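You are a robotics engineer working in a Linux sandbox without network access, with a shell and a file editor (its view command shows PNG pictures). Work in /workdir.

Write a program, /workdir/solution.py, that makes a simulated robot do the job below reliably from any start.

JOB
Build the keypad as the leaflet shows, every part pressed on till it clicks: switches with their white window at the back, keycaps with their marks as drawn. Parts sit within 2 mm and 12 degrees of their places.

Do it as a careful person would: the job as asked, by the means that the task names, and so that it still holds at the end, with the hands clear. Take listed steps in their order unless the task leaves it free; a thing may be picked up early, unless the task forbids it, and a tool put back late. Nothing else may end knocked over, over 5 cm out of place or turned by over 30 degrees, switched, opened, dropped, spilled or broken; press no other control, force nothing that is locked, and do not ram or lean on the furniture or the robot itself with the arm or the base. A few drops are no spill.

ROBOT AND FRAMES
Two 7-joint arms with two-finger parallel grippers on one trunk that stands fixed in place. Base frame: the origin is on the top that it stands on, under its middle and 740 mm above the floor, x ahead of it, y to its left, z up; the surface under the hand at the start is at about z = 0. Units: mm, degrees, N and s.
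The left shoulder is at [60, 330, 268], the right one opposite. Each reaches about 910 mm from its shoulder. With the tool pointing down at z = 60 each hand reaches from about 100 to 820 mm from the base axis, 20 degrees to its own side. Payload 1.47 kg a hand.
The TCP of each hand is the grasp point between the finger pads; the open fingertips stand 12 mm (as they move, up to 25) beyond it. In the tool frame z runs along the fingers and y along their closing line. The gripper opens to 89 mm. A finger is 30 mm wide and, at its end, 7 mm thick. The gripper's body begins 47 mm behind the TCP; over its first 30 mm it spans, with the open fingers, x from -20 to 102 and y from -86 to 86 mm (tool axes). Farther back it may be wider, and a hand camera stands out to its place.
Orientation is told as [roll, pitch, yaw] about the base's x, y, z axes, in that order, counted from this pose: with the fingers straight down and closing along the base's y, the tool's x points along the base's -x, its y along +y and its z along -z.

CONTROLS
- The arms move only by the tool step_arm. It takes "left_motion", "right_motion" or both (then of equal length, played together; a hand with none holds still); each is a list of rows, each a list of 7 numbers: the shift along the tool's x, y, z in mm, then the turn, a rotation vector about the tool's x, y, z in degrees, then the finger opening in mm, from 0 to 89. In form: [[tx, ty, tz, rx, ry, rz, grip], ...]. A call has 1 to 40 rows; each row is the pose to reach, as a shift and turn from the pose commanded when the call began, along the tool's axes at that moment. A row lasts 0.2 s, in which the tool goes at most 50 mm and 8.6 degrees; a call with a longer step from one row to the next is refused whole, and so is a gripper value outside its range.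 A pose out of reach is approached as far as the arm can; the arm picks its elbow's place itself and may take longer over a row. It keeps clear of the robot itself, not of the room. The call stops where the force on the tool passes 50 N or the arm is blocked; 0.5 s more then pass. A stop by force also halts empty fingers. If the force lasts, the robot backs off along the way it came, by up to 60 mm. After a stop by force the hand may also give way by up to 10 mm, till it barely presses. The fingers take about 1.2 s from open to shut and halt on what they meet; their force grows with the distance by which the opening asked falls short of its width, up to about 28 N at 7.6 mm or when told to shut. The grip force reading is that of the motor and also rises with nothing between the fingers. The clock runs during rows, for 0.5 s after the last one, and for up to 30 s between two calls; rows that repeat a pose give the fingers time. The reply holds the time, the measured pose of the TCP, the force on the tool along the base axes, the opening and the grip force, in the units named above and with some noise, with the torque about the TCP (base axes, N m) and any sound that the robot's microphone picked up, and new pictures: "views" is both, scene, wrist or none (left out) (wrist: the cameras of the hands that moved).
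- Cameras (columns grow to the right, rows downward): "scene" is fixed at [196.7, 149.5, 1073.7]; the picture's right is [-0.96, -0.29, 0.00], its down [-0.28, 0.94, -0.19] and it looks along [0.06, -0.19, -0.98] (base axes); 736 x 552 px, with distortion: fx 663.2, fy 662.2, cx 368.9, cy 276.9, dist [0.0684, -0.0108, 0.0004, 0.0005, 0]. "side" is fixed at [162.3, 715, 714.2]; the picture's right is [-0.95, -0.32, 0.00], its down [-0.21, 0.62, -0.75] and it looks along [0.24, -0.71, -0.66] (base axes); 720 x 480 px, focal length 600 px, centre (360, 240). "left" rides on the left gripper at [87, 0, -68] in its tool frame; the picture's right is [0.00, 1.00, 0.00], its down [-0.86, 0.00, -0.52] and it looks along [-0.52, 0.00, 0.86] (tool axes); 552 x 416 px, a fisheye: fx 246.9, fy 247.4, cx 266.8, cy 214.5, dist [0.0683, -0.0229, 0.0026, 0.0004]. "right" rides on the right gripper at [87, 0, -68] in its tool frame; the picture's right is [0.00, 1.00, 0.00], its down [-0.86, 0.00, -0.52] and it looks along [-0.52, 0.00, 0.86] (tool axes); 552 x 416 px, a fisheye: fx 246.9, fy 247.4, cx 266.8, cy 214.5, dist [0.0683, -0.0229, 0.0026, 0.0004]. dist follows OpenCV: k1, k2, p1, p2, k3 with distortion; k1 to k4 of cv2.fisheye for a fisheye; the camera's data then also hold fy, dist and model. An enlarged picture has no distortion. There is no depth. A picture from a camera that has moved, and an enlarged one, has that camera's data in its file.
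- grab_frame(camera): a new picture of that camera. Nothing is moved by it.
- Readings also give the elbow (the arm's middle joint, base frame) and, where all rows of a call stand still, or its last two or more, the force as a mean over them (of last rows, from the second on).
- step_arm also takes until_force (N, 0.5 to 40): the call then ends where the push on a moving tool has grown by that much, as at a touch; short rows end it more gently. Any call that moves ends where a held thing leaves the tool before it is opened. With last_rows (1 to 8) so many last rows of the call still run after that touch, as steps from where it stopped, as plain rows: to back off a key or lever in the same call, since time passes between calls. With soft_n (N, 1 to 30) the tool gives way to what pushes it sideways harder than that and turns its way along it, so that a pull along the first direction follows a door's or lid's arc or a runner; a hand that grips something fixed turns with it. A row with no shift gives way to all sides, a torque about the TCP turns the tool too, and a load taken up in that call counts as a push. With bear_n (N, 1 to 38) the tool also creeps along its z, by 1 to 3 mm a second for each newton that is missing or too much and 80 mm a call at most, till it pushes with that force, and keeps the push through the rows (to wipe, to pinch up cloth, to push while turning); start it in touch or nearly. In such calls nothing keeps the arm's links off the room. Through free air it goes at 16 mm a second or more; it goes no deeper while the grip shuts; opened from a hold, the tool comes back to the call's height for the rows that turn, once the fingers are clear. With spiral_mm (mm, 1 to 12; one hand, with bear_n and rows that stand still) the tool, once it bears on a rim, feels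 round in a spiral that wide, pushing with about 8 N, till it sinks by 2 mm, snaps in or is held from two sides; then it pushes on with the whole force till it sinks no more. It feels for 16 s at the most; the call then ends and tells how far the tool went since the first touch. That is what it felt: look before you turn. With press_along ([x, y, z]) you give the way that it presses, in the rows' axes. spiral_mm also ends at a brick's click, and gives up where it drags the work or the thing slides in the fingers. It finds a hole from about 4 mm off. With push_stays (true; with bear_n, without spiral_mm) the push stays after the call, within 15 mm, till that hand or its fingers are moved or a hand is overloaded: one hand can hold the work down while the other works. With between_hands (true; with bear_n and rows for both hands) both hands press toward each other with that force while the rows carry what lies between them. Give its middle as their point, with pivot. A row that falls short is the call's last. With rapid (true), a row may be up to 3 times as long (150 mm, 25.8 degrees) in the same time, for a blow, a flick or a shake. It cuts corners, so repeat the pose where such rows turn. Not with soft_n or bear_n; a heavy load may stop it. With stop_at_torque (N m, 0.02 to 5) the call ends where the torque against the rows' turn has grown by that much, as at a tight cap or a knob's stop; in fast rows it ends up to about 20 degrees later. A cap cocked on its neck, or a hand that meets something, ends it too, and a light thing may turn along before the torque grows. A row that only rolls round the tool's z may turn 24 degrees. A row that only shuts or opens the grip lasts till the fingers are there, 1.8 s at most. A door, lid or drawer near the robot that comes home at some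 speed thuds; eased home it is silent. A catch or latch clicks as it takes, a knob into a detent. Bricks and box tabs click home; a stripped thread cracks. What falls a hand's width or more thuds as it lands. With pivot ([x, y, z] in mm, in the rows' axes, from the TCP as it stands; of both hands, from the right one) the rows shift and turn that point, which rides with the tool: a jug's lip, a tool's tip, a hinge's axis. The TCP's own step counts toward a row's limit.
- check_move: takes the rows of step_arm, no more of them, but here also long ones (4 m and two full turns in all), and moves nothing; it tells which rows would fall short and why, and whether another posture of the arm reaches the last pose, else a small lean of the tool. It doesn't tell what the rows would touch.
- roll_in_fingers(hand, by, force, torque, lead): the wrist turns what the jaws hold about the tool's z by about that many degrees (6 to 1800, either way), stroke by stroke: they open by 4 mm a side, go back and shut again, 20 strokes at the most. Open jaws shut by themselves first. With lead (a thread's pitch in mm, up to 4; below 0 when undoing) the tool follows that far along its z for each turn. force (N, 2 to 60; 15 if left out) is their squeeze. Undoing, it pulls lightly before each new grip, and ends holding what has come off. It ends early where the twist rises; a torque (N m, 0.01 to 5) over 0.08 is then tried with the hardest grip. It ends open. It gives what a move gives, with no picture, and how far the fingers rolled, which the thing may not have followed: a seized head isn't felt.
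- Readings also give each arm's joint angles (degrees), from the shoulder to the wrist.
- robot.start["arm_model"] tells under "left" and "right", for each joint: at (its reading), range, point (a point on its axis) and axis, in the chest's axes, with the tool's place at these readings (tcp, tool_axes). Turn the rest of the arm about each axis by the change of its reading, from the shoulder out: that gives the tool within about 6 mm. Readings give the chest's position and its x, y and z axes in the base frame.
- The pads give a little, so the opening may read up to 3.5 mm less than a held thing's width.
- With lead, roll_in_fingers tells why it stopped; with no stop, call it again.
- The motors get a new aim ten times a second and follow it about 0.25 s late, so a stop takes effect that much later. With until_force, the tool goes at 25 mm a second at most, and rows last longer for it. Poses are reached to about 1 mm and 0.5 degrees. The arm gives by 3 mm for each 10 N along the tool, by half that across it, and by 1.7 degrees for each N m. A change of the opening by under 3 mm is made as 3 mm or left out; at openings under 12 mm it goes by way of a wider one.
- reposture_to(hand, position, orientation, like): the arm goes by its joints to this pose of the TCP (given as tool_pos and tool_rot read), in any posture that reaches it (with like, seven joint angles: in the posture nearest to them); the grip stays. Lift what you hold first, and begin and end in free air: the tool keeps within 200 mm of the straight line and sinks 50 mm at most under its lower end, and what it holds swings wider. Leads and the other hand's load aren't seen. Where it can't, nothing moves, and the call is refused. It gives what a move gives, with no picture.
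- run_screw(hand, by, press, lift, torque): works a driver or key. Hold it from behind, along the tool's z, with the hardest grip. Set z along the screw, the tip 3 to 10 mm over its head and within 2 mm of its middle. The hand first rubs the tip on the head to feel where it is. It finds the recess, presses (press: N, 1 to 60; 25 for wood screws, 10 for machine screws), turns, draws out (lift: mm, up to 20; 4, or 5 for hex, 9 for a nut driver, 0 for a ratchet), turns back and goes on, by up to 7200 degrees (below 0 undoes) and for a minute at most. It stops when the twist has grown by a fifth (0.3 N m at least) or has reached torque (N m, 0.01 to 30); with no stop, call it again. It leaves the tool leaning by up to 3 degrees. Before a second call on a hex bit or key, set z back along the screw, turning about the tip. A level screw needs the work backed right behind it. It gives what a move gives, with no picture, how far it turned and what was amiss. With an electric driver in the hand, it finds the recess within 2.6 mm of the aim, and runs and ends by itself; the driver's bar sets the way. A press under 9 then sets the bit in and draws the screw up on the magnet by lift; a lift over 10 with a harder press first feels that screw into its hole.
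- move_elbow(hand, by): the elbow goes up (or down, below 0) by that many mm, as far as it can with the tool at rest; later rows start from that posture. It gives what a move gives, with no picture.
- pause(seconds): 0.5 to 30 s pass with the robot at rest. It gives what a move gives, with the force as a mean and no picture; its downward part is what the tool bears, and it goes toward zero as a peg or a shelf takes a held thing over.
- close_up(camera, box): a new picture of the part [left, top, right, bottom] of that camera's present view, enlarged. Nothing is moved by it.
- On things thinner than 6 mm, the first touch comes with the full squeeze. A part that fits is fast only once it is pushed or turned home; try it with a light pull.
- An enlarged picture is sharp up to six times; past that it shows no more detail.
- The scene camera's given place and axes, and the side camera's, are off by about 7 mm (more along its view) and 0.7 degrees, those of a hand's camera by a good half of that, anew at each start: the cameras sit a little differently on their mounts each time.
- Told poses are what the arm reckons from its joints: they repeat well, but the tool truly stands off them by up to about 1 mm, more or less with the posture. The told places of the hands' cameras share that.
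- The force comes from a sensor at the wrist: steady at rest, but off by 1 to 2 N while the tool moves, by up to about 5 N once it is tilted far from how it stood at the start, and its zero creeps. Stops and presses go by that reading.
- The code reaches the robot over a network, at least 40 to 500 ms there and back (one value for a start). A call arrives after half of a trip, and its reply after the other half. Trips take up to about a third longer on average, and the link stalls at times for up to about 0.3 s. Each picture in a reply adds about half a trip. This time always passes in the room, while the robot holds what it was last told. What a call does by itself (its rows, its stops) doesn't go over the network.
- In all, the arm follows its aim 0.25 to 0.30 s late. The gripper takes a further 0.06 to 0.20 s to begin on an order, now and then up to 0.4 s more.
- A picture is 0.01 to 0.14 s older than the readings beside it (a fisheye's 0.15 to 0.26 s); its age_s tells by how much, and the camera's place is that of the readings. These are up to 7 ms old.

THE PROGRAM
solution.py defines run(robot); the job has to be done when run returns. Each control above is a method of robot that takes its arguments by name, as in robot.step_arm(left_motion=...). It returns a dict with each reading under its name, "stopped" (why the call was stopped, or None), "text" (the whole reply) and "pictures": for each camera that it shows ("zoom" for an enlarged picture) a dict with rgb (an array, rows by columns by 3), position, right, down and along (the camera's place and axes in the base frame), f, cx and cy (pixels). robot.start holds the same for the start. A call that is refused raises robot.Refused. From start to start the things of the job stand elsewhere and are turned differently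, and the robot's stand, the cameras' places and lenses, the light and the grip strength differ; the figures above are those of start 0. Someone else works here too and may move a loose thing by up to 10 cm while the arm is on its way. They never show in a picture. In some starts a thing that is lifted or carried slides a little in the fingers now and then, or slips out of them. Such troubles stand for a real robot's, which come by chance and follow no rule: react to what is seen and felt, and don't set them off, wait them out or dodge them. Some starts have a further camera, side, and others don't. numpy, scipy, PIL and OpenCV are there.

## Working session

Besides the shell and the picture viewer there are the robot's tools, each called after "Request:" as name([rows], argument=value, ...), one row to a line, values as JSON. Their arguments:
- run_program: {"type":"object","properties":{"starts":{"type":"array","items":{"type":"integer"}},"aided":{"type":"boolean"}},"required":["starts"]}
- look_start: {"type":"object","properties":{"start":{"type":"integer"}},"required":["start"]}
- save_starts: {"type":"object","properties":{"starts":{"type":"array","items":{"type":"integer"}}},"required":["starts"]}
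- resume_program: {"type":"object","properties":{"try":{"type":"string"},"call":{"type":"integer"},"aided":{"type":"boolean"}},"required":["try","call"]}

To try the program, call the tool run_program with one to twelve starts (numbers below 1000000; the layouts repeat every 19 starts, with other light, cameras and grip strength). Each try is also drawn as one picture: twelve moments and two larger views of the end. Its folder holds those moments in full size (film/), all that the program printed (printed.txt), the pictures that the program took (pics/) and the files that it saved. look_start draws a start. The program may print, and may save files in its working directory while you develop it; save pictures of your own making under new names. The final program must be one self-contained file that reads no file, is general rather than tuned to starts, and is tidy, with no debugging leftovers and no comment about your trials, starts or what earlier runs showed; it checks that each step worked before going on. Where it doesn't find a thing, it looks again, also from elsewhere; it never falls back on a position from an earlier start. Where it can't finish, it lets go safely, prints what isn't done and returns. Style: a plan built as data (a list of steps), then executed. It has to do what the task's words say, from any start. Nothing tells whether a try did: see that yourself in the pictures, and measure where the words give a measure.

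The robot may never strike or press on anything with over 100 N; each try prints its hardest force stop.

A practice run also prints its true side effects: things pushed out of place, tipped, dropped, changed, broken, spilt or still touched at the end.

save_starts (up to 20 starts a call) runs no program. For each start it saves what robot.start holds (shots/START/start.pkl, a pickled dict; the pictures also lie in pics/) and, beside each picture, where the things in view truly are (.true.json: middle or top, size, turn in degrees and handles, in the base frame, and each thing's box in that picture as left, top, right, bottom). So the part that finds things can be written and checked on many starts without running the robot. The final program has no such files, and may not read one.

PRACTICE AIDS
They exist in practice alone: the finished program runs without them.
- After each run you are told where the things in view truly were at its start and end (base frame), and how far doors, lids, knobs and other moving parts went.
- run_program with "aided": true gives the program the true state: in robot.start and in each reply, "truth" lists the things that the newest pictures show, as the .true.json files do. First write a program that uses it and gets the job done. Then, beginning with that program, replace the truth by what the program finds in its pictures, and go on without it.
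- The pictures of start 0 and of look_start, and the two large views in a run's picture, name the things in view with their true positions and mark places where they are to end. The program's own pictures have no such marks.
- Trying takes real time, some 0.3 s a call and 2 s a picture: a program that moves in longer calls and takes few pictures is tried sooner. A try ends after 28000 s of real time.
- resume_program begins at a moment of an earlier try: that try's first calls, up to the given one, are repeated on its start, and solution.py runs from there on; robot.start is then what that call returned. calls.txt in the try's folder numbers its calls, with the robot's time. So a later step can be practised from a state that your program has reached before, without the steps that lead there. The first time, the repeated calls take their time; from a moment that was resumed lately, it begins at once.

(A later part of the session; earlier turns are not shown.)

```bash
cd /workdir; cat src/s9_build.py
```

```text
from s8_grips import *

# ----------------------------------------------------------------------------------------------
# The plan
# ----------------------------------------------------------------------------------------------


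@dataclass
class Step:
    kind: str
    place: tuple  # of the part's own origin, in the case's frame
    mouth: float  # how far above its place the part rests when it misses its hole
    inside: float  # the height above its place below which it has found its hole
    drag: float = 0.0  # the newtons that it takes to get it there


CAPS = ["red cap", "white cap", "blue cap", "yellow cap", "grey cap", "green cap"]
PLAN = [
    *[Step("switch", (*at, 0.0), 5.3, 3.7) for at in KEY_PLACES],
    Step("display", (-32.0, 44.0, 11.2), 5.5, 3.9, drag=14),
    Step("controller", (40.0, 30.0, 11.0), 5.6, 4.0, drag=14),
    *[Step(cap, (*at, 7.0), 3.4, 2.7, drag=13) for cap, at in zip(CAPS, KEY_PLACES)],
    *[Step("knob", (*at, 2.5), 10.3, 8.9) for at in SHAFT_PLACES],
]

STATIONS = {"left": [(400, 400), (250, 380), (230, 200), (420, 200), (420, 10), (230, 10)],
            "right": [(250, -380), (420, -350), (420, -170), (230, -170)]}
TRUSTED = 0.55  # the merit from which a fit counts as a sighting
ATTEMPTS = 8  # at each step
FEEL = [(0.0, 0.0)] + [tuple(p) for r, n in ((0.55, 6), (1.1, 10), (1.7, 14)) for p in circle(r, 0, n=n)[:, :2]]


def log(*words):  # dev
    print("   ", *[np.round(w, 2) if isinstance(w, (float, np.floating, np.ndarray)) else w for w in words], flush=True)  # dev


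def in_hole(step, seat, T):
    """Whether a part at T has found its hole, the right way round, though it may not be home."""
    miss = twist_between(seat, T)
    turned = tilt_of(inv(seat) @ T) if step.kind == "knob" else min(
        apart(seat, T @ S)[1] for S in [pose(), HALF_TURN][:1 + (step.kind == "blue cap")])
    return np.linalg.norm(miss[:2]) < 1.7 and -3 < miss[2] < step.inside + 0.7 and turned < 10


class Builder:
    """Carries out the plan with both arms."""

    def __init__(self, robot):
        self.bench = Bench()
        self.arms = left, right = [Arm(robot, side, self.bench) for side in STATIONS]
        left.other, right.other = right, left
        self.todo, self.surveys = list(PLAN), 0

    # ---- Looking --------------------------------------------------------------------------------

    def overview(self, arm):
        """Pictures of an arm's half of the bench, from other places each time."""
        views = []
        if not arm.held:
            arm.opening = 89.0
        for station in STATIONS[arm.side]:
            point = np.r_[station, MAT_TOP] + turn(Z, 137 * self.surveys) @ X * (30 if self.surveys else 0)
            eyes = [point + (dx, dy * np.sign(point[1]), 340) for dx, dy in ((0, 0), (60, 0), (0, -60), (60, -110))]
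            views += arm.look_from([arm.vantage(point, eyes, arm.tool, tilts=(28,), radius=0)], point, 200)
        return views

    def calibrate(self, arm):
        """Finds where an arm's camera sits, from pictures of the case and of the fingers."""
        for turned in 0, 45, 20:
            point, views = self.bench.case[:3, 3], []
            for yaw, tilt in (0, 0), (90, 25), (180, 0), (270, 20):
                found = (arm.vantage(point, [point + 230 * turn(Z, a) @ turn(Y, tilt - 26) @ Z], arm.tool, [a], (tilt,), 5)
                         for a in yaw + turned + np.array([0, 30, -30]))
                views += arm.look_from([next(filter(None, found), None)], point, 100)
            case, misfit = calibrate(arm.lens, arm.look(apply(arm.tool, Z * 10), 66), views, self.bench.case)
            log("calibrated", arm.side, len(views), misfit, case[:3, 3], yaw_of(case), tilt_of(case))  # dev
            if misfit < 0.8:
                self.bench.case, arm.lens.mat_colour = flat_pose(*case[:2, 3], PLATE_TOP, yaw_of(case)), mat_colour(views, case)
                return
            self.bench.find_case([views])
        raise Trouble(f"the {arm.side} camera can't be calibrated")

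    def views_round(self, point, radius, start=0.0, distance=205.0):
        """Pictures of a place from up to three sides, by the arm that gets round it best."""
        plans = [(arm, arm.vantages_round(point, start, distance)) for arm in self.arms]
        arm, places = max(plans, key=lambda plan: len(plan[1]) - 0.3 * plan[0].parked
                          - 0.002 * abs(plan[0].linkage.shoulder[1] - point[1]))
        if not arm.held:
            arm.opening = 89.0
        return arm.look_from(places, point, radius, [(CASE, self.bench.case), *self.bench.on_case()])

    def inspect(self, point):
        """Looks at a place closely and notes what lies there; true if that is a part."""
        for start in 0, 22:
            views = self.views_round(point, 38, start)
            good, kind, T, sureness = recognise(views, point) if len(views) > 1 else (0.0, None, None, 0.0)
            log("inspect", len(views), point, kind, good, sureness, *([] if T is None else [T[:3, 3], tilt_of(T), yaw_of(T)]))  # dev
            if good > TRUSTED:
                part = Part(kind, T, good, sureness)
                if self.bench.is_new(part):
                    self.bench.loose.append(part)
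                return True
            if kind is None:
                break
        return False

    def comb(self, middle):
        """Seeks the missing parts round a point by their shapes, where their colours may not stand out."""
        views, found = self.views_round(middle, 110, 10 * self.surveys, 240), []
        for offset in np.mgrid[-81:82:18, -81:82:18, 0:1].reshape(3, -1).T:
            point = (middle + offset) * (1, 1, 0) + Z * (self.bench.level_at(middle + offset) + 7)
            stages = [Stage(view, point) for view in views]
            for kind in likely_kinds(stages, self.missing()) if len(views) > 1 else []:
                (score, T), = rough_poses(stages, point, kind, 1)
                part = Part(kind, fit_pose(views, SHAPES[kind], T, FINE))
                if self.bench.is_new(part):
                    found.append((merit(views, kind, part.pose), part))
        found.sort(key=lambda fit: -fit[0])
        log("comb", middle, [(round(good, 2), part.kind, part.centre.round()) for good, part in found[:4]])  # dev
        for good, part in found[:4]:
            if good > TRUSTED - 0.1 and part.kind in self.missing() and self.bench.is_new(part):
                self.inspect(part.centre)

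    def missing(self):
        """The kinds of which fewer parts are known than the plan still needs."""
        known = [part.kind for part in self.bench.loose + [arm.held for arm in self.arms if arm.held]]
        needed = [step.kind for step in self.todo]
        return {kind for kind in needed if known.count(kind) < needed.count(kind)}

    def take_stock(self):
        """Finds the case, what stands round it and every loose part."""
        bench = self.bench
        halves = [self.overview(arm) for arm in sorted(self.arms, key=lambda arm: arm.parked)]
        views, self.surveys = sum(halves, []), self.surveys + 1
        if not bench.find_case(halves):
            raise Trouble("the case isn't seen")
        for arm in sorted(self.arms, key=lambda arm: arm.parked):
            if arm.lens.mat_colour is None:
                self.calibrate(arm)
        bench.find_fixtures(views)
        if MAT not in bench.fixtures:
            raise Trouble("the mat isn't seen")
        strays = bench.strays(views, bench.measure_room(views), [arm.linkage.shoulder for arm in self.arms])
        log("room", bench.right, bench.left, bench.far, len(bench.fixtures), [(round(s, 2), *p[:2].round().tolist()) for s, p in strays[:24]])  # dev

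        def near(part, point, reach):
            return np.linalg.norm((part.centre - point)[:2]) < reach * part.shape.radius

        bench.loose = [part for part in bench.loose if any(s > 0.06 and near(part, p, 0.75) for s, p in strays)]
        bench.lumps = []
        for strong in True, False:
            queue = [point for strength, point in strays[:30] if strength > 0.03 and (strength > 0.35) == strong]
            for point in sorted(queue, key=lambda p: -p[1]) if strong else queue:
                if (strong or self.missing()) and not any(near(part, point, 1.0) for part in bench.loose):
                    if not self.inspect(point) and strong:
                        bench.lumps.append(point)
        for point in [*bench.falls[:-3:-1], bench.case[:3, 3], *[T[:3, 3] for T in bench.fixtures.values()]]:
            if self.missing():
                self.comb(point * (1, 1, 0) + Z * bench.level_at(point))

    def measure_case(self, views):
        """Puts the case where these views show it."""
        bench = self.bench
        for view in views:
            view.blockers += bench.on_case()
        T = fit_pose(views, CASE, bench.case, WIDE[1:] + (0.2, 0.2), bench.case, (9, 9, 2, 0.1, 0.1, 3))
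        support = edge_support(views, CASE, T, 0.4)
        log("case", len(views), twist_between(bench.case, T), T[2, 3], support)  # dev
        if support < 0.5:
            raise Trouble("the case isn't where it was")
        bench.case = T

    def measure_held(self, arm):
        """Finds how the part sits between the fingers; false if the picture doesn't bear that out."""
        part = arm.held
        before = arm.tool @ part.pose
        views = [arm.look(apply(before, part.shape.centre), part.shape.radius + 12)]
        spread, fits = np.r_[0.4 + 0.6 * before[2, :3] ** 2, 1, 1, 1], []
        for way, angle in itertools.product((0, -1.2, 1.2, 2.5, 4, 6), (0, -2.5, 2.5, -6, 6, -13, 13)):
            T = shifted(before, -Z * way) @ pose(turn(part.pose[1, :3], angle))
            T = fit_pose(views, part.shape, T, FINE, T, spread * (1, 1, 1, *[3 if abs(angle) > 3 else 1] * 3))
            moved, turned = apart(T, before)
            fits.append((merit(views, part.kind, T) - 0.012 * min(moved, 3) - 0.01 * min(turned, 5), T))
        good, T = max(fits, key=lambda fit: fit[0])
        log("held", arm.gap, (inv(arm.tool) @ T - part.pose)[:3, 3], turn_of((inv(arm.tool) @ T @ inv(part.pose))[:3, :3]), good, [round(float(f[0]), 2) for f in fits[:15:7]])  # dev
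        T, part.sureness = turned_to_marks(views, part, T)
        part.pose = inv(arm.tool) @ T
        return good > 0.4

    # ---- Handling -------------------------------------------------------------------------------

    def take(self, grasp, blockers=()):
        """Looks at a part from two places close by, and shuts the fingers on it."""
        arm, part, hold = grasp.arm, grasp.part, grasp.hold
        arm.set_fingers(grasp.width + 2 * PLAY)
        goal, views = part.pose @ hold, []
        asides = sorted([goal @ pose(p=(0, y, -75)) for y in (-50, 50)], key=lambda T: -T[2, 3]) + [goal @ pose(p=-75 * Z)]
        beside = arm.other.joints if blockers else REST
        first = next((T for T in asides if arm.reaches(T, grasp.joints, beside)), goal @ pose(p=-45 * Z))
        arm.go(first, grasp.joints, alone=not blockers)
        views.append(arm.look(part.centre, part.shape.radius + 14, blockers))
        arm.reach(goal @ pose(p=-38 * Z))
        views.append(arm.look(part.centre, part.shape.radius + 14, blockers))
        good, T = polished(views, part.kind, part.pose)
        distance, angle = apart(T, part.pose)
        log("refit", good, merit(views[1:], part.kind, T), twist_between(part.pose, T))  # dev
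        if min(good, merit(views[1:], part.kind, T)) < TRUSTED - 0.1 or distance > 6 or (angle > 12 and part.kind != "knob"):
            raise Trouble(f"the {part.kind} isn't as it was")
        if part.kind == "knob":
            T = T @ pose(turn(Z, -twist_between(part.pose, T)[5]))
        goal = T @ hold
        T, sureness = turned_to_marks(views, part, T)
        self.bench.failed_grips.append(goal)
        arm.reach(goal @ pose(p=-12 * Z), rest=0)
        arm.move(goal, step=3, until_force=5)
        log("arrived", twist_between(goal, arm.tool), arm.force)  # dev
        if apart(arm.tool, goal)[0] > 2.5:
            arm.move(goal @ pose(p=-30 * Z))
            raise Trouble(f"the fingers met something at the {part.kind}")
        arm.settle(goal)
        open_at = arm.tool
        arm.set_fingers(0.0)
        log("shut", twist_between(goal, open_at), arm.gap, grasp.width, arm.force)  # dev
        if not (grasp.width - 3 if grasp.firm else 4) < arm.gap < np.ptp(part.shape.corners @ hold[:3, 1]) + 1.5:
            arm.set_fingers(max(arm.gap, grasp.width) + 2 * PLAY)
            arm.move(goal @ pose(p=-30 * Z))
            raise Trouble(f"the fingers didn't shut on the {part.kind} as they should")
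        held = shifted(inv(open_at) @ T, -Y * (inv(open_at) @ goal)[1, 3])
        arm.held = Part(part.kind, held, good, sureness)
        self.bench.failed_grips.pop()

    def pick(self, grasp):
        self.bench.loose.remove(grasp.part)
        log("pick", grasp.arm.side, grasp.part.kind, grasp.part.centre, tilt_of(grasp.part.pose), grasp.cost, grasp.width, apply(grasp.hold, Z * 25.3), grasp.hold[:3, 2])  # dev
        self.take(grasp)
        grasp.arm.move(shifted(grasp.arm.aim, Z * 12), step=4, rest=0)
        grasp.arm.reach(above(grasp.arm.aim))

    def let_go(self, arm):
        """Opens the fingers and draws them straight back."""
        arm.held = None
        arm.set_fingers(arm.gap + 2 * PLAY)
        arm.move(arm.aim @ pose(p=-10 * Z), step=5, rest=0)
        arm.move(arm.aim @ pose(p=-35 * Z))

    def set_down(self, arm, place, joints):
        """Lowers the part in hand to that pose until it touches, and leaves it there."""
        goal = place @ inv(arm.held.pose)
        arm.go(shifted(goal, Z * 20), joints)
        arm.move(shifted(goal, Z * 2.5), step=4, until_force=5)
        for _ in range(8):
            free = arm.force[2]
            arm.move(shifted(arm.aim, -Z * 0.7), rest=2)
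            if arm.force[2] > free + 0.5:
                break
        centre = apply(arm.tool @ arm.held.pose, arm.held.shape.centre)
        log("set down", centre, arm.tool[2, 3] - goal[2, 3], arm.force)  # dev
        self.let_go(arm)
        return centre

    def hand_over(self, giver, T, joints, grasp):
        """The giver holds its part out at T; the other hand takes it."""
        log("handover", giver.side, T[:3, 2], grasp.width, apply(grasp.hold, Z * 25.3), grasp.hold[:3, 2])  # dev
        giver.go(T, joints)
        self.measure_held(giver)
        grasp.part.pose, grasp.part.sureness = giver.tool @ giver.held.pose, giver.held.sureness
        self.take(grasp, [(hand_shape(giver.gap), giver.tool)])
        self.let_go(giver)
        giver.park()

    def put_back(self, arm):
        """Lays the part in hand on the mat, upright if it can be and else as the hand finds easiest."""
        part = arm.held
        places = standing_places(self.bench, part.kind, 3)
        lying = [pose(R @ part.pose[:3, :3], T[:3, 3]) for T in places for R in [T[:3, :3] @ DOWN]]
        for T in lying:
            lowest = np.vstack([apply(T, part.shape.corners), apply(T @ inv(part.pose), finger_points(arm.gap)) - Z])
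            T[2, 3] += MAT_TOP - lowest[:, 2].min()
        found = plan_placing(arm, places) or plan_placing(arm, lying)
        if not found:
            raise Trouble(f"there is no place to lay the {part.kind} down")
        return self.set_down(arm, *found)

    def seats(self, step):
        """The poses in which the part may be fitted."""
        turned = symmetries(step.kind)[::3] if step.kind == "knob" else [pose()]
        return [self.bench.case @ pose(p=step.place) @ S for S in turned]

    def pick_one(self, step):
        """Picks up a part for the step or, if all are hemmed in, makes room."""
        parts = sorted((part for part in self.bench.loose if part.kind == step.kind), key=lambda part: -part.merit)
        parts = parts[:sum(other.kind == step.kind for other in self.todo)]
        if not parts:
            raise Trouble(f"no {step.kind} is seen")
        grasp = (plan_pick(self.bench, self.arms, parts, self.seats(step)[::2])
                 or next(filter(None, (plan_clearing(self.bench, self.arms, part) for part in parts)), None))
        if not grasp:
            raise Trouble(f"no {step.kind} can be gripped")
        self.pick(grasp)
        if not grasp.firm:
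            self.inspect(self.put_back(grasp.arm))

    def fetch(self, step):
        """Gets a part into a hand in such a way that it can be fitted: gives the arm, the seat and the posture."""
        for _ in range(8):
            arm = next((arm for arm in self.arms if arm.held), None)
            if arm is None:
                self.pick_one(step)
                continue
            sound = self.measure_held(arm) and arm.held.kind == step.kind
            plumb = sound and -arm.held.pose[2, 2] > math.cos(math.radians(20))
            found = plan_placing(arm, self.seats(step)) if plumb else None
            if found:
                return arm, *found
            upright = plan_placing(arm, standing_places(self.bench, step.kind, 3)) if sound else None
            meeting = plan_handover(self.bench, arm, self.seats(step)[::2]) if sound and not upright else None
            if meeting:
                self.hand_over(arm, *meeting)
            else:
                self.inspect(self.put_back(arm))
        raise Trouble(f"the {step.kind} can't be got into the right grip")

    # ---- Fitting --------------------------------------------------------------------------------

    def press(self, arm, down, most, depth):
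        """Pushes along down, giving way sideways, until a click, so many newtons or so many mm. True for a click."""
        clicks, free, start = arm.clicks, arm.force, arm.tool[:3, 3]
        for _ in range(30):
            force = arm.force - free
            push, sunk = -force @ down, (arm.tool[:3, 3] - start) @ down
            log("press", sunk, push, force + push * down)  # dev
            if arm.clicks > clicks or push > most or sunk > depth or not arm.move(
                    shifted(arm.aim, down + 0.12 * (force + push * down)), rest=2):
                break
        log("pressed", arm.clicks > clicks, (arm.tool[:3, 3] - start) @ down, arm.force - free)  # dev
        arm.move(pose(arm.aim[:3, :3], arm.tool[:3, 3]))
        return arm.clicks > clicks

    def insert(self, step, arm, seat, joints):
        """Brings the part in hand over its seat, feels for the hole and pushes it in. True for a click."""
        in_case, clicks = inv(self.bench.case) @ seat, arm.clicks

        def tool_at(offset, height):
            seat = self.bench.case @ in_case
            aside = arm.tool[:3, :2] @ offset
            return shifted(seat @ pose(p=Z * height) @ inv(arm.held.pose), aside)

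        def height():
            return (inv(self.bench.case @ in_case) @ arm.tool @ arm.held.pose)[2, 3]

        def view_of_case(point, radius):
            return arm.look(point, radius, [(arm.held.shape, arm.tool @ arm.held.pose)])

        arm.go(above(tool_at(FEEL[0], 0), 10), joints)
        high = view_of_case(self.bench.case[:3, 3], 100)
        self.measure_case([high])
        for k, offset in enumerate(FEEL[::3] if step.drag else FEEL):
            if k % (1 if step.drag else 7) == 0:
                arm.reach(tool_at(FEEL[0], step.mouth + 7))
                if not self.measure_held(arm):
                    raise Trouble(f"the {step.kind} has shifted in the fingers")
                self.measure_case([high] * (k == 0) + [view_of_case(seat[:3, 3], 60)])
            arm.move(tool_at(offset, step.mouth + 1.2))
            arm.settle(tool_at(offset, step.mouth + 1.2), 0.2)
            free, lead, down = arm.force, arm.aim[:3, 3] - arm.tool[:3, 3], -self.bench.case[:3, 2]
            off = twist_between(tool_at(FEEL[0], step.mouth + 1.2), arm.tool)[:2]  # dev
            if step.drag:
                arm.bear(down, step.drag, 8, soft_n=1)
            else:
                arm.move(shifted(tool_at(offset, step.mouth - 2.3), lead), step=0.8, rest=2)
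            log("peck", np.array(offset), off, twist_between(tool_at(FEEL[0], height()), arm.tool), height(), (arm.force - free) @ arm.tool[:3, :3], arm.clicks - clicks)  # dev
            if arm.clicks > clicks or (height() < step.inside and (step.drag or arm.force[2] - free[2] < 3)):
                break
            arm.move(shifted(arm.aim, Z * 3.5), rest=0)
        else:
            raise Trouble(f"the {step.kind} doesn't go in")
        if step.drag and arm.clicks == clicks:
            arm.bear(down, step.drag + 5, 3)
        elif arm.clicks == clicks:
            if height() > 3:
                arm.move(shifted(arm.aim, down * (height() - 2)), step=1, rest=2, until_force=5)
            self.press(arm, down, 17, height() + 2)
        log("height", height(), twist_between(tool_at(FEEL[0], height()), arm.tool)[:2], arm.clicks - clicks)  # dev
        self.let_go(arm)
        return arm.clicks > clicks

    def push_home(self, step, part):
        """Presses on a part that sits in its seat with the shut fingers' tips. True for a click."""
        seat = self.bench.case @ pose(p=step.place)
        top = max(solid.corners[:, 2].max() for solid in part.shape.solids if np.abs(solid.corners[:, 0]).min() < 8)
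        goals = [seat @ pose(turn(Z, yaw) @ DOWN, push_line(step.kind) + Z * (top + fingertip(0))) for yaw in (90, 270)]
        choices = [(cost + arm.parked, joints, arm, T) for arm in self.arms for T in goals for cost, joints in [effort(arm, T, 0)]]
        _, joints, arm, goal = min(choices, key=lambda choice: choice[0])
        if joints is None:
            raise Trouble(f"no hand reaches the {step.kind}")
        proud = max(0.0, (inv(seat) @ part.pose)[2, 3])
        arm.set_fingers(0.0)
        arm.go(goal @ pose(p=-Z * (proud + 10)), joints)
        arm.move(goal @ pose(p=-Z * (proud + 1.5)), step=3, rest=2)
        clicked = self.press(arm, goal[:3, 2], 32, proud + 4)
        arm.reach(goal @ pose(p=-45 * Z))
        return arm, clicked

    def look_at_seat(self, step, arm, clicked):
        """The part as it sits in its seat, or None."""
        seat, shape = self.bench.case @ pose(p=step.place), SHAPES[step.kind]
        arm.opening = 60.0
        arm.reach(arm.aim)
        views = [arm.look(apply(seat, shape.centre), shape.radius + 25, [(CASE, self.bench.case), *self.bench.on_case()])]
        self.measure_case([arm.look(seat[:3, 3], 70, [(shape, seat)])])
        seat = self.bench.case @ pose(p=step.place)
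        T, _ = best_fit(views, shape, [seat @ pose(p=Z * z) for z in (0, 2, 4)], FINE, (0.3, 0.3, 4, 3, 3, 3))
        good = merit(views, step.kind, T)
        log("seated", twist_between(seat, T), good)  # dev
        seen = good > TRUSTED + (-0.1 if clicked else 0.05)
        return Part(step.kind, T) if seen and in_hole(step, seat, T) else None

    def fit(self, step):
        """One attempt at a step."""
        seat = self.bench.case @ pose(p=step.place)
        part = next((part for part in self.bench.loose if part.kind == step.kind and in_hole(step, seat, part.pose)), None)
        clicked = False
        if part:
            self.bench.loose.remove(part)
        else:
            arm, *target = self.fetch(step)
            clicked = self.insert(step, arm, *target)
            part = self.look_at_seat(step, arm, clicked)
        if part and not clicked:
            arm, clicked = self.push_home(step, part)
            part = self.look_at_seat(step, arm, clicked)
        if not part or (inv(self.bench.case) @ part.pose)[2, 3] - step.place[2] > (2.5 if clicked else 1.5):
            raise Trouble(f"the {step.kind} isn't home")
        self.bench.fitted.append(Part(step.kind, pose(p=step.place)))

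    def build(self):
        """Works through the plan; after any trouble it takes stock anew before it tries again."""
        failures, unsure = 0, True
        while self.todo and failures < ATTEMPTS:
            try:
                if unsure:
                    self.take_stock()
                log("==== step", self.todo[0].kind, self.todo[0].place)  # dev
                self.fit(self.todo[0])
                self.todo.pop(0)
                failures, unsure = 0, False
            except Trouble as trouble:
                print(f"Trouble: {trouble}.")
                failures, unsure = failures + 1, True

    def finish(self):
        """Lays down what is still held, and takes the hands away."""
        for arm in sorted(self.arms, key=lambda arm: not arm.held):
            try:
                if arm.held:
                    self.put_back(arm)
                arm.park()
            except Trouble as trouble:
                print(f"Trouble: {trouble}.")


def run(robot):
    builder = Builder(robot)
    builder.build()
    builder.finish()
    for step in builder.todo:
        print(f"Not done: the {step.kind} at {step.place[0]:.0f}, {step.place[1]:.0f} mm from the case's middle.")
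    if not builder.todo:
        print("The keypad is built.")
```

```bash
cd /workdir; cat src/s8_grips.py; cat dev/hook.py; cat dev/st.py
```

```text
from s7_bench import *

# ----------------------------------------------------------------------------------------------
# Choosing how to hold a part. Costs are plain numbers: 0 is ideal, infinity is impossible.
# ----------------------------------------------------------------------------------------------

PLAY = 3.0  # each finger's distance from a part as it comes and goes
DETOUR = 5.0  # the cost of setting a part down, or handing it over, to take it anew
GRIP = np.dtype([("pose", float, (4, 4)), ("width", float), ("cost", float), ("skew", float), ("way", int)])


def push_line(kind):
    """Where, in a part's own frame, its seat pushes back."""
    return np.array([0, 5.05 if kind == "display" else 0, 0])


def profile(shape, R, cell):
    """The cells of a shape's outline seen along the y axis of R, and how far it reaches each way in each."""
    corners = shape.corners @ R
    x, z = np.meshgrid(*[np.arange(v.min() + cell / 2, v.max(), cell) for v in corners.T[::2]])
    cells, low, high = np.c_[x.ravel(), np.zeros(x.size), z.ravel()] @ R.T, np.inf, -np.inf
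    for solid in shape.solids + shape.details:
        begins, ends = solid.crossing(cells, R[None, :, 1])
        low, high = np.where(ends > begins, np.minimum(low, begins), low), np.where(ends > begins, np.maximum(high, ends), high)
    return cells[high > low], np.float32(-low[high > low]), np.float32(high[high > low])


@functools.lru_cache(maxsize=None)
def grips(kind, cell=0.5):
    """All firm grips of a part: the tool's pose in the part's frame, the width between the pads, the cost,
    how askew they would press it into its seat, and a number that those from the same direction share."""
    rows = []
    for way, (yaw, lean) in enumerate(itertools.product((0, 90), range(-165, 181, 15))):
        R = turn(Z, yaw) @ DOWN @ turn(Y, lean)
        cells, *reaches = profile(SHAPES[kind], turn(Z, yaw) @ DOWN, cell)
        x, _, z = (cells @ R).T
        asides = np.arange(-24, 24.1, 3.0 if lean % 90 else 1.5)
        for depth in np.arange(math.floor(z.min()) + 2, z.max() + 3, 1.0 if lean % 180 else 0.5):
            inward = np.minimum(15.9 - np.abs(x - asides[:, None]), depth - z)  # from the plates' rims
            faces = [np.where(inward > 1.0, reach, -99).max(1, keepdims=True) for reach in reaches]
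            touch = (inward > 1.7) & (reaches[0] > faces[0] - 0.5) & (reaches[1] > faces[1] - 0.5)
            bumps = ((inward > -0.6) & ((reaches[0] > faces[0] + 1.5) | (reaches[1] > faces[1] + 1.5))).any(1)
            firm = (touch.sum(1) * cell ** 2 > 7) & (touch & (inward > 3.2)).any(1) & ((faces[0] + faces[1])[:, 0] > 5)
            for k in np.flatnonzero(firm & ~bumps):
                width, middle = (faces[1] + faces[0])[k, 0], (faces[1] - faces[0])[k, 0] / 2
                hold = 1 + ((touch[k] + 0.1) * np.clip(inward[k] - 2.4, 0, 1)).sum() * cell ** 2
                skew = 0.4 * abs(x[touch[k]].mean() - push_line(kind) @ R[:, 0]) + (abs(lean) / 10 if abs(lean) < 20 else np.inf)
                rows.append((pose(R, R @ (asides[k], middle, depth - fingertip(width))), width,
                             2.5 * math.log(1 + 70 / hold) + 0.02 * abs(asides[k]), skew, way))
    return np.array(rows, GRIP)


def rough_grips(part):
    """Grips from above that take a part by its outline, as it lies: good enough to carry it to a freer place."""
    points, rows = part.shape.spots[0], []
    for way, (yaw, lean) in enumerate(itertools.product(range(0, 180, 10), (0, -20, 20))):
        R = part.pose[:3, :3].T @ turn(Z, yaw) @ DOWN @ turn(Y, lean)
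        x, y, z = (points @ R).T
        for aside, short in itertools.product(range(-15, 16, 3), range(-2, 9)):
            middle, depth = part.shape.centre @ R[:, 0] + aside, z.max() - short
            inward = np.minimum(15.9 - np.abs(x - middle), depth - z)
            if (inward > 3).sum() > len(points) / 5:
                low, high = y[inward > 1].min(), y[inward > 1].max()
                ends = [np.c_[x, z][(inward > 2.5) & (np.abs(y - face) < 0.7)][:200] for face in (low, high)]
                askew = np.linalg.norm(ends[0][:, None] - ends[1], axis=-1).min(initial=np.inf) / (high - low)
                if askew < 0.8 and np.abs(y[inward > -0.6] - (low + high) / 2).max() < (high - low) / 2 + 1.5:
                    rows.append((pose(R, R @ (middle, (low + high) / 2, depth - fingertip(high - low))), high - low,
                                 8 * askew + 0.1 * abs(aside) + 0.2 * short, np.inf, way))
    return np.array(rows, GRIP)


def crowding(holds, widths, T, boxes, steepest=50, least=0.45):
    """The cost of the fingers' nearness to the boxes, for these holds of a part at T."""
    tools, cost = T @ holds, np.full(len(holds), np.inf)
    fine = -tools[:, 2, 2] > math.cos(math.radians(steepest))
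    points = np.concatenate([finger_points(widths[fine]), finger_points(widths[fine] + 2 * PLAY)], 1)
    room = clearance(boxes, placed(tools[fine], points), most=2.0)
    near = [box.edge_points(T[:3, 3], 48) for box in boxes if box.distances(T[:3, 3:]) < 48]
    free = tools[fine][room > least]
    edges = (np.vstack([np.zeros((0, 3)), *near]) - free[:, None, :3, 3]) @ free[:, :3, :3]
    room[room > least] = np.minimum(room[room > least], finger_room(edges, widths[fine][room > least], PLAY))
    cost[fine] = np.where(room > least, (2 - room) ** 2, np.inf) + (4 * (1 + tools[fine, 2, 2]) if steepest < 180 else 0)
    return cost


def standing(kind):
    """A part's pose when it stands upright on the mat, at the origin."""
    return pose(p=Z * (MAT_TOP - SHAPES[kind].corners[:, 2].min()))


def onward_costs(bench, kind, seats, choices):
    """For each of these grips, the cost of fitting the part with it, and of standing it on the mat."""
    fitting, plumb = np.full(len(choices), np.inf), np.isfinite(choices["skew"])
    fitting[plumb] = choices["skew"][plumb] + np.min(
        [crowding(choices["pose"][plumb], choices["width"][plumb], seat, bench.things()) for seat in seats], 0)
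    mat = span((-99, 99), (-99, 99), (0, MAT_TOP))
    return fitting, DETOUR + crowding(choices["pose"], choices["width"], standing(kind), [mat])


def handing_costs(choices, onward):
    """For each grip, the cost of the best one that leaves the part to another hand, from above."""
    heights = placed(choices["pose"], finger_points(choices["width"]))[..., 2]
    order = np.argsort(-heights.min(1))
    best = np.r_[np.inf, np.minimum.accumulate((choices["cost"] + onward)[order])]
    return best[np.searchsorted(-heights.min(1)[order], -heights.max(1) - 0.7)] + DETOUR - 2


def best_of_each_way(choices, costs):
    order = np.argsort(costs)[:np.isfinite(costs).sum()]
    firsts = np.sort(np.unique(choices["way"][order], return_index=True)[1])
    return [(costs[k], choices[k]) for k in order[firsts]]


def effort(arm, T, width, beside=REST):
    """The cost for an arm of having its tool at T, and its posture for that."""
    balls = hand_balls(width + 2 * PLAY)
    clear = clearance(arm.room.things(), apply(T, balls[:, :3]), balls[:, 3], 10) > 2
    joints = arm.posture_for(T, width + 2 * PLAY, beside=beside) if clear else None
    return (np.inf if joints is None else arm.linkage.awkwardness(joints) / 25), joints


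@dataclass
class Grasp:
    cost: float
    arm: Arm
    part: Part
    hold: np.ndarray  # the tool's pose in the part's frame
    width: float
    joints: np.ndarray
    firm: bool = True  # whether the pads lie flat on the part, so that it stays as it is


def resting(bench, part):
    """The part's pose, with a small error in height taken out so that it touches what it lies on."""
    gap = clearance(bench.walls()[:1] + bench.things(part), apply(part.pose, part.shape.corners))
    return shifted(part.pose, -Z * gap) if abs(gap) < 2.5 else part.pose


def standing_places(bench, kind, count):
    """Upright poses on the mat with room all round, where both arms reach."""
    spots = apply(bench.fixtures[MAT], np.mgrid[-120:121:15, -285:286:15, 5:6].reshape(3, -1).T)
    room = clearance(bench.things()[1:], spots[:, None], most=55)
    order = np.argsort(np.abs(spots[:, :2] - (350, 0)).sum(1) - 15 * room)
    return [flat_pose(*spots[k, :2], 0, yaw) @ standing(kind) for k in order[:4 * count:4] for yaw in range(0, 360, 45)]


def picking_costs(bench, part, choices):
    """The cost of each of these grips where the part lies; more for those like one that has failed."""
    holds = choices["pose"]
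    costs = choices["cost"] + crowding(holds, choices["width"], resting(bench, part), bench.walls() + bench.things(part))
    for failed in inv(part.pose) @ np.reshape(bench.failed_grips, (-1, 4, 4)):
        alike = (np.abs(holds[:, :3, 1] @ failed[:3, 1]) > 0.9) & (holds[:, :3, 2] @ failed[:3, 2] > 0.98)
        costs += DETOUR * alike * np.exp(-np.linalg.norm(holds[:, :3, 3] - failed[:3, 3], axis=1) ** 2 / 72)
    return costs


def easiest(arms, options, firm=True):
    """The best grasp of the options, each a cost, a part, a grip and the poses that the part may go to; or None."""
    best = Grasp(np.inf, *[None] * 5)
    for cost, part, grip, goals in sorted(options, key=lambda option: option[0]):
        for arm, hold in itertools.product(arms, (grip["pose"], grip["pose"] @ HALF_TURN)):
            total = cost + 0.5 * arm.parked
            if total < best.cost:
                extra, joints = effort(arm, part.pose @ hold, grip["width"])
                if total + extra < best.cost:
                    extra += min([effort(arm, goal @ hold, grip["width"])[0] for goal in goals], default=0)
                if total + extra < best.cost:
                    best = Grasp(total + extra, arm, part, hold, grip["width"], joints, firm)
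    return best if best.arm else None


def plan_pick(bench, arms, parts, seats):
    """The best way to pick up one of the parts on its way to one of the seats, or None."""
    kind, options = parts[0].kind, []
    choices = grips(kind)
    fitting, setting = onward_costs(bench, kind, seats, choices)
    routes = [(fitting, seats), (setting, standing_places(bench, kind, 1)),
              (np.minimum(handing_costs(choices, np.minimum(fitting, setting)), 5 * DETOUR), [])]
    for part in parts:
        if kind == "knob":
            part.pose = part.pose @ pose(turn(Z, math.degrees(math.atan2(part.pose[2, 1], part.pose[2, 0]))))
        here = picking_costs(bench, part, choices)
        options += [(cost, part, grip, goals) for onward, goals in routes
                    for cost, grip in best_of_each_way(choices, here + onward)]
    return easiest(arms, options)


def plan_clearing(bench, arms, part):
    """A rough grasp of a part that is hemmed in, or else of a neighbour that hems it in; or None."""
    for other in sorted(bench.loose, key=lambda other: np.linalg.norm(other.centre - part.centre)):
        if np.linalg.norm(other.centre - part.centre) < part.shape.radius + other.shape.radius + 20:
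            choices = rough_grips(other)
            best = best_of_each_way(choices, picking_costs(bench, other, choices))
            grasp = easiest(arms, [(cost, other, grip, []) for cost, grip in best], firm=False)
            if grasp:
                return grasp
    return None


def plan_placing(arm, places):
    """Of these poses for the part in hand, the one that is easiest to reach, and the posture; or None."""
    hold, best = inv(arm.held.pose), (np.inf, None)
    for place in places:
        cost = crowding(hold[None], np.array([arm.gap]), place, arm.room.things(), 62, -0.3)[0]
        if cost < best[0]:
            extra, joints = effort(arm, place @ hold, arm.gap)
            best = min(best, (cost + extra, (place, joints)), key=lambda choice: choice[0])
    return best[1]


def plan_handover(bench, giver, seats):
    """Where the giver is to hold its part out, in which posture, and how the other hand takes it; or None."""
    kind, taker, given = giver.held.kind, giver.other, inv(giver.held.pose)
    choices = grips(kind)
    fingers = boxes_of(finger_solids(giver.gap + 2 * PLAY) + finger_solids(giver.gap), given)
    here = choices["cost"] + 0.5 * crowding(choices["pose"], choices["width"], pose(), fingers, 180)
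    routes = zip(onward_costs(bench, kind, seats, choices), (seats, standing_places(bench, kind, 1)))
    options = [(cost, grip, goals) for onward, goals in routes for cost, grip in best_of_each_way(choices, here + onward)]
    inward = -np.sign(taker.linkage.shoulder[1]) * Y
    attitudes = [turn(Z, swing) @ frames(inward * math.cos(dip) - Z * math.sin(dip), X)[:, [1, 2, 0]] @ turn(Z, roll)
                 for dip in np.radians([0, 20, 45, 70]) for swing in (0, -25, 25) for roll in range(0, 360, 45)]
    for _, grip, goals in sorted(options, key=lambda option: option[0])[:6]:
        best = np.inf, None
        for hold in grip["pose"], grip["pose"] @ HALF_TURN:
            onward = min(effort(taker, goal @ hold, grip["width"])[0] for goal in goals)
            for R in attitudes if onward < best[0] else []:
                T = pose(R) @ inv(hold)
                T[:3, 3] = 360, 0, 175
                ahead = (T @ given)[:3, 2]
                if ahead[2] < 0.1 and ahead @ inward < 0.1:
                    cost, joints = effort(giver, T @ given, giver.gap)
                    if onward + cost < best[0]:
                        extra, other = effort(taker, T @ hold, grip["width"], joints)
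                        if onward + cost + extra < best[0]:
                            grasp = Grasp(cost + extra, taker, Part(kind, T), hold, grip["width"], other)
                            best = onward + cost + extra, (T @ given, joints, grasp)
        if best[1]:
            return best[1]
    return None
import threading as _th, os as _os
def _dog(seconds):
    t = _th.Timer(seconds, lambda: _os._exit(3)); t.daemon = True; t.start(); return t
np.set_printoptions(suppress=True, linewidth=250, precision=2)
import pickle, time, traceback, sys, json, os
_CFG = json.load(open('/workdir/dev/cfg.json'))
_run, _look, _META, _STATES, _CALLS = run, Arm.look, [], [], [0]
def _spy(self, point, radius, blockers=()):
    v = _look(self, point, radius, blockers)
    _META.append(dict(side=self.side, f=v.f, cx=v.middle[0] + .5, cy=v.middle[1] + .5, tool=v.tool, gap=self.gap, mount=self.lens.mount.copy(), mat=self.lens.mat_colour,
                      point=point, radius=radius, by=sys._getframe(1).f_code.co_name, held=self.held and (self.held.kind, self.held.pose.copy()), case=self.room.case))
    return v
Arm.look = _spy
_took = Arm.took
def _spy2(self, reply, aim):
    odd = [l for l in reply['text'].splitlines() if not re.match(r'(left|right)_|(left|right) joints allow|time_s|chest|heard: snap$|head pan|pictures?|$', l)]
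    if odd or reply['stopped']: print('REPLY', self.side, round(reply['time_s']), odd)
    _CALLS[1:] = [reply['time_s']]
    return _took(self, reply, aim)
Arm.took = _spy2
_LOG = open('log.txt', 'w')
def print(*a, **k): _LOG.write(f'{len(_META):3d} ' + ' '.join(str(x) for x in a).strip() + '\n'); _LOG.flush()
class _Robot:
    def __init__(s, robot, start): s.robot, s.start, s.Refused = robot, start, robot.Refused
    def __getattr__(s, k):
        def call(**a):
            r = getattr(s.robot, k)(**a); _CALLS[0] += 1; return r
        return call
def _state(B):
    b = dict(B.bench.__dict__); b['fixtures'] = [B.bench.fixtures.get(k) for k in FIXTURES]; b['cloths'] = [c.__dict__ for c in b['cloths']]
    for k in 'loose', 'fitted': b[k] = [p.__dict__ for p in b[k]]
    arms = [dict({k: v for k, v in a.__dict__.items() if k not in ('robot', 'room', 'other', 'linkage', 'lens', 'held')}, lens=a.lens.__dict__, held=a.held and a.held.__dict__) for a in B.arms]
    return copy.deepcopy(dict(bench=b, arms=arms, todo=[PLAN.index(s) for s in B.todo], surveys=B.surveys))
def _restore(B, S):
    b = copy.deepcopy(S['bench']); b['fixtures'] = {k: T for k, T in zip(FIXTURES, b['fixtures']) if T is not None}
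    def box(d): x = Box.__new__(Box); x.__dict__.update(d); return x
    b['cloths'] = [box(d) for d in b['cloths']]
    for k in 'loose', 'fitted': b[k] = [Part(**d) for d in b[k]]
    B.bench.__dict__.update(b); B.todo = [PLAN[k] for k in S['todo']]; B.surveys = S['surveys']
    for a, d in zip(B.arms, copy.deepcopy(S['arms'])):
        a.lens.__dict__.update(d.pop('lens')); h = d.pop('held'); a.held = h and Part(**h); a.__dict__.update(d)
def _wrap(name):
    f = getattr(Builder, name)
    def g(self, *a):
        _STATES.append(dict(_state(self), at=name, call=_CALLS[0], pic=len(_META))); print('STATE', len(_STATES) - 1, name, 'call', _CALLS[0], 't', _CALLS[1:])
        return f(self, *a)
    setattr(Builder, name, g)
for _n in 'take_stock', 'pick_one', 'insert': _wrap(_n)
_init = Builder.__init__
def _init2(self, robot):
    _init(self, robot)
    if _CFG.get('only'): self.todo = [PLAN[k] for k in _CFG['only']]
    if _CFG.get('resume'):
        S = pickle.load(open(f"/workdir/runs/{_CFG['resume'][0]}/states.pkl", 'rb'))[1][_CFG['resume'][1]]; _restore(self, S); _CALLS[0] = S['call']
        if S['at'] != 'take_stock': self.take_stock = lambda: self.__dict__.pop('take_stock')
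Builder.__init__ = _init2
def run(robot):
    _dog(_CFG.get('dog', 4200))
    start = pickle.load(open(f"/workdir/runs/{_CFG['resume'][0]}/states.pkl", 'rb'))[0] if _CFG.get('resume') else dict(robot.start)
    try: _run(_Robot(robot, start))
    except BaseException: _LOG.write(traceback.format_exc()); raise
    finally:
        pickle.dump(_META, open('meta.pkl', 'wb')); pickle.dump((start, _STATES), open('states.pkl', 'wb')); _LOG.close()
        L = open('log.txt').readlines()
        for l in [l for l in L if 'Trouble' in l][:4] + [l for l in L if re.search('Not done|built|Error', l)][:1]: sys.stdout.write(l[:90].rstrip() + '\n')
import sys, os, pickle, importlib.util
os.makedirs('/tmp/w',exist_ok=True); os.chdir('/tmp/w'); sys.path.insert(0,'/workdir/dev')
from build import build
build(['/workdir/dev/hook.py'],out='/tmp/w/sol.py'); sys.path.insert(0,'/tmp/w')
import sol, builtins
from sol import *
sol.print=builtins.print; print=builtins.print; sol._CFG.clear()
def state(run,k):
    start,S=pickle.load(open(f'/workdir/runs/{run}/states.pkl','rb'))
    class R: Refused=Exception
    R.start=start; B=Builder(R()); sol._restore(B,S[k]); return B
def desc(g):
    if g is None: return None
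    h=g.hold; tip=apply(h,(0,0,fingertip(g.width))); T=g.part.pose@h
    return f"{g.arm.side[0]} {g.part.kind} c{g.cost:.1f} w{g.width:.1f} tip{tip.round(1)} lean{math.degrees(math.acos(-h[2,2])):.0f} ax{'xy'[int(abs(h[1,1])>.7)]} tool{math.degrees(math.acos(-T[2,2])):.0f} J3,5={g.joints[2]:.0f},{g.joints[4]:.0f}"
if __name__=='__main__':
    B=state(sys.argv[1],int(sys.argv[2])); s=B.todo[0]; P=[p for p in B.bench.loose if p.kind==s.kind]
    print([(p.centre.round(),round(tilt_of(p.pose))) for p in P]); print(desc(plan_pick(B.bench,B.arms,P,B.seats(s)[::2]))); print(desc(plan_clearing(B.bench,B.arms,P[0])))
```

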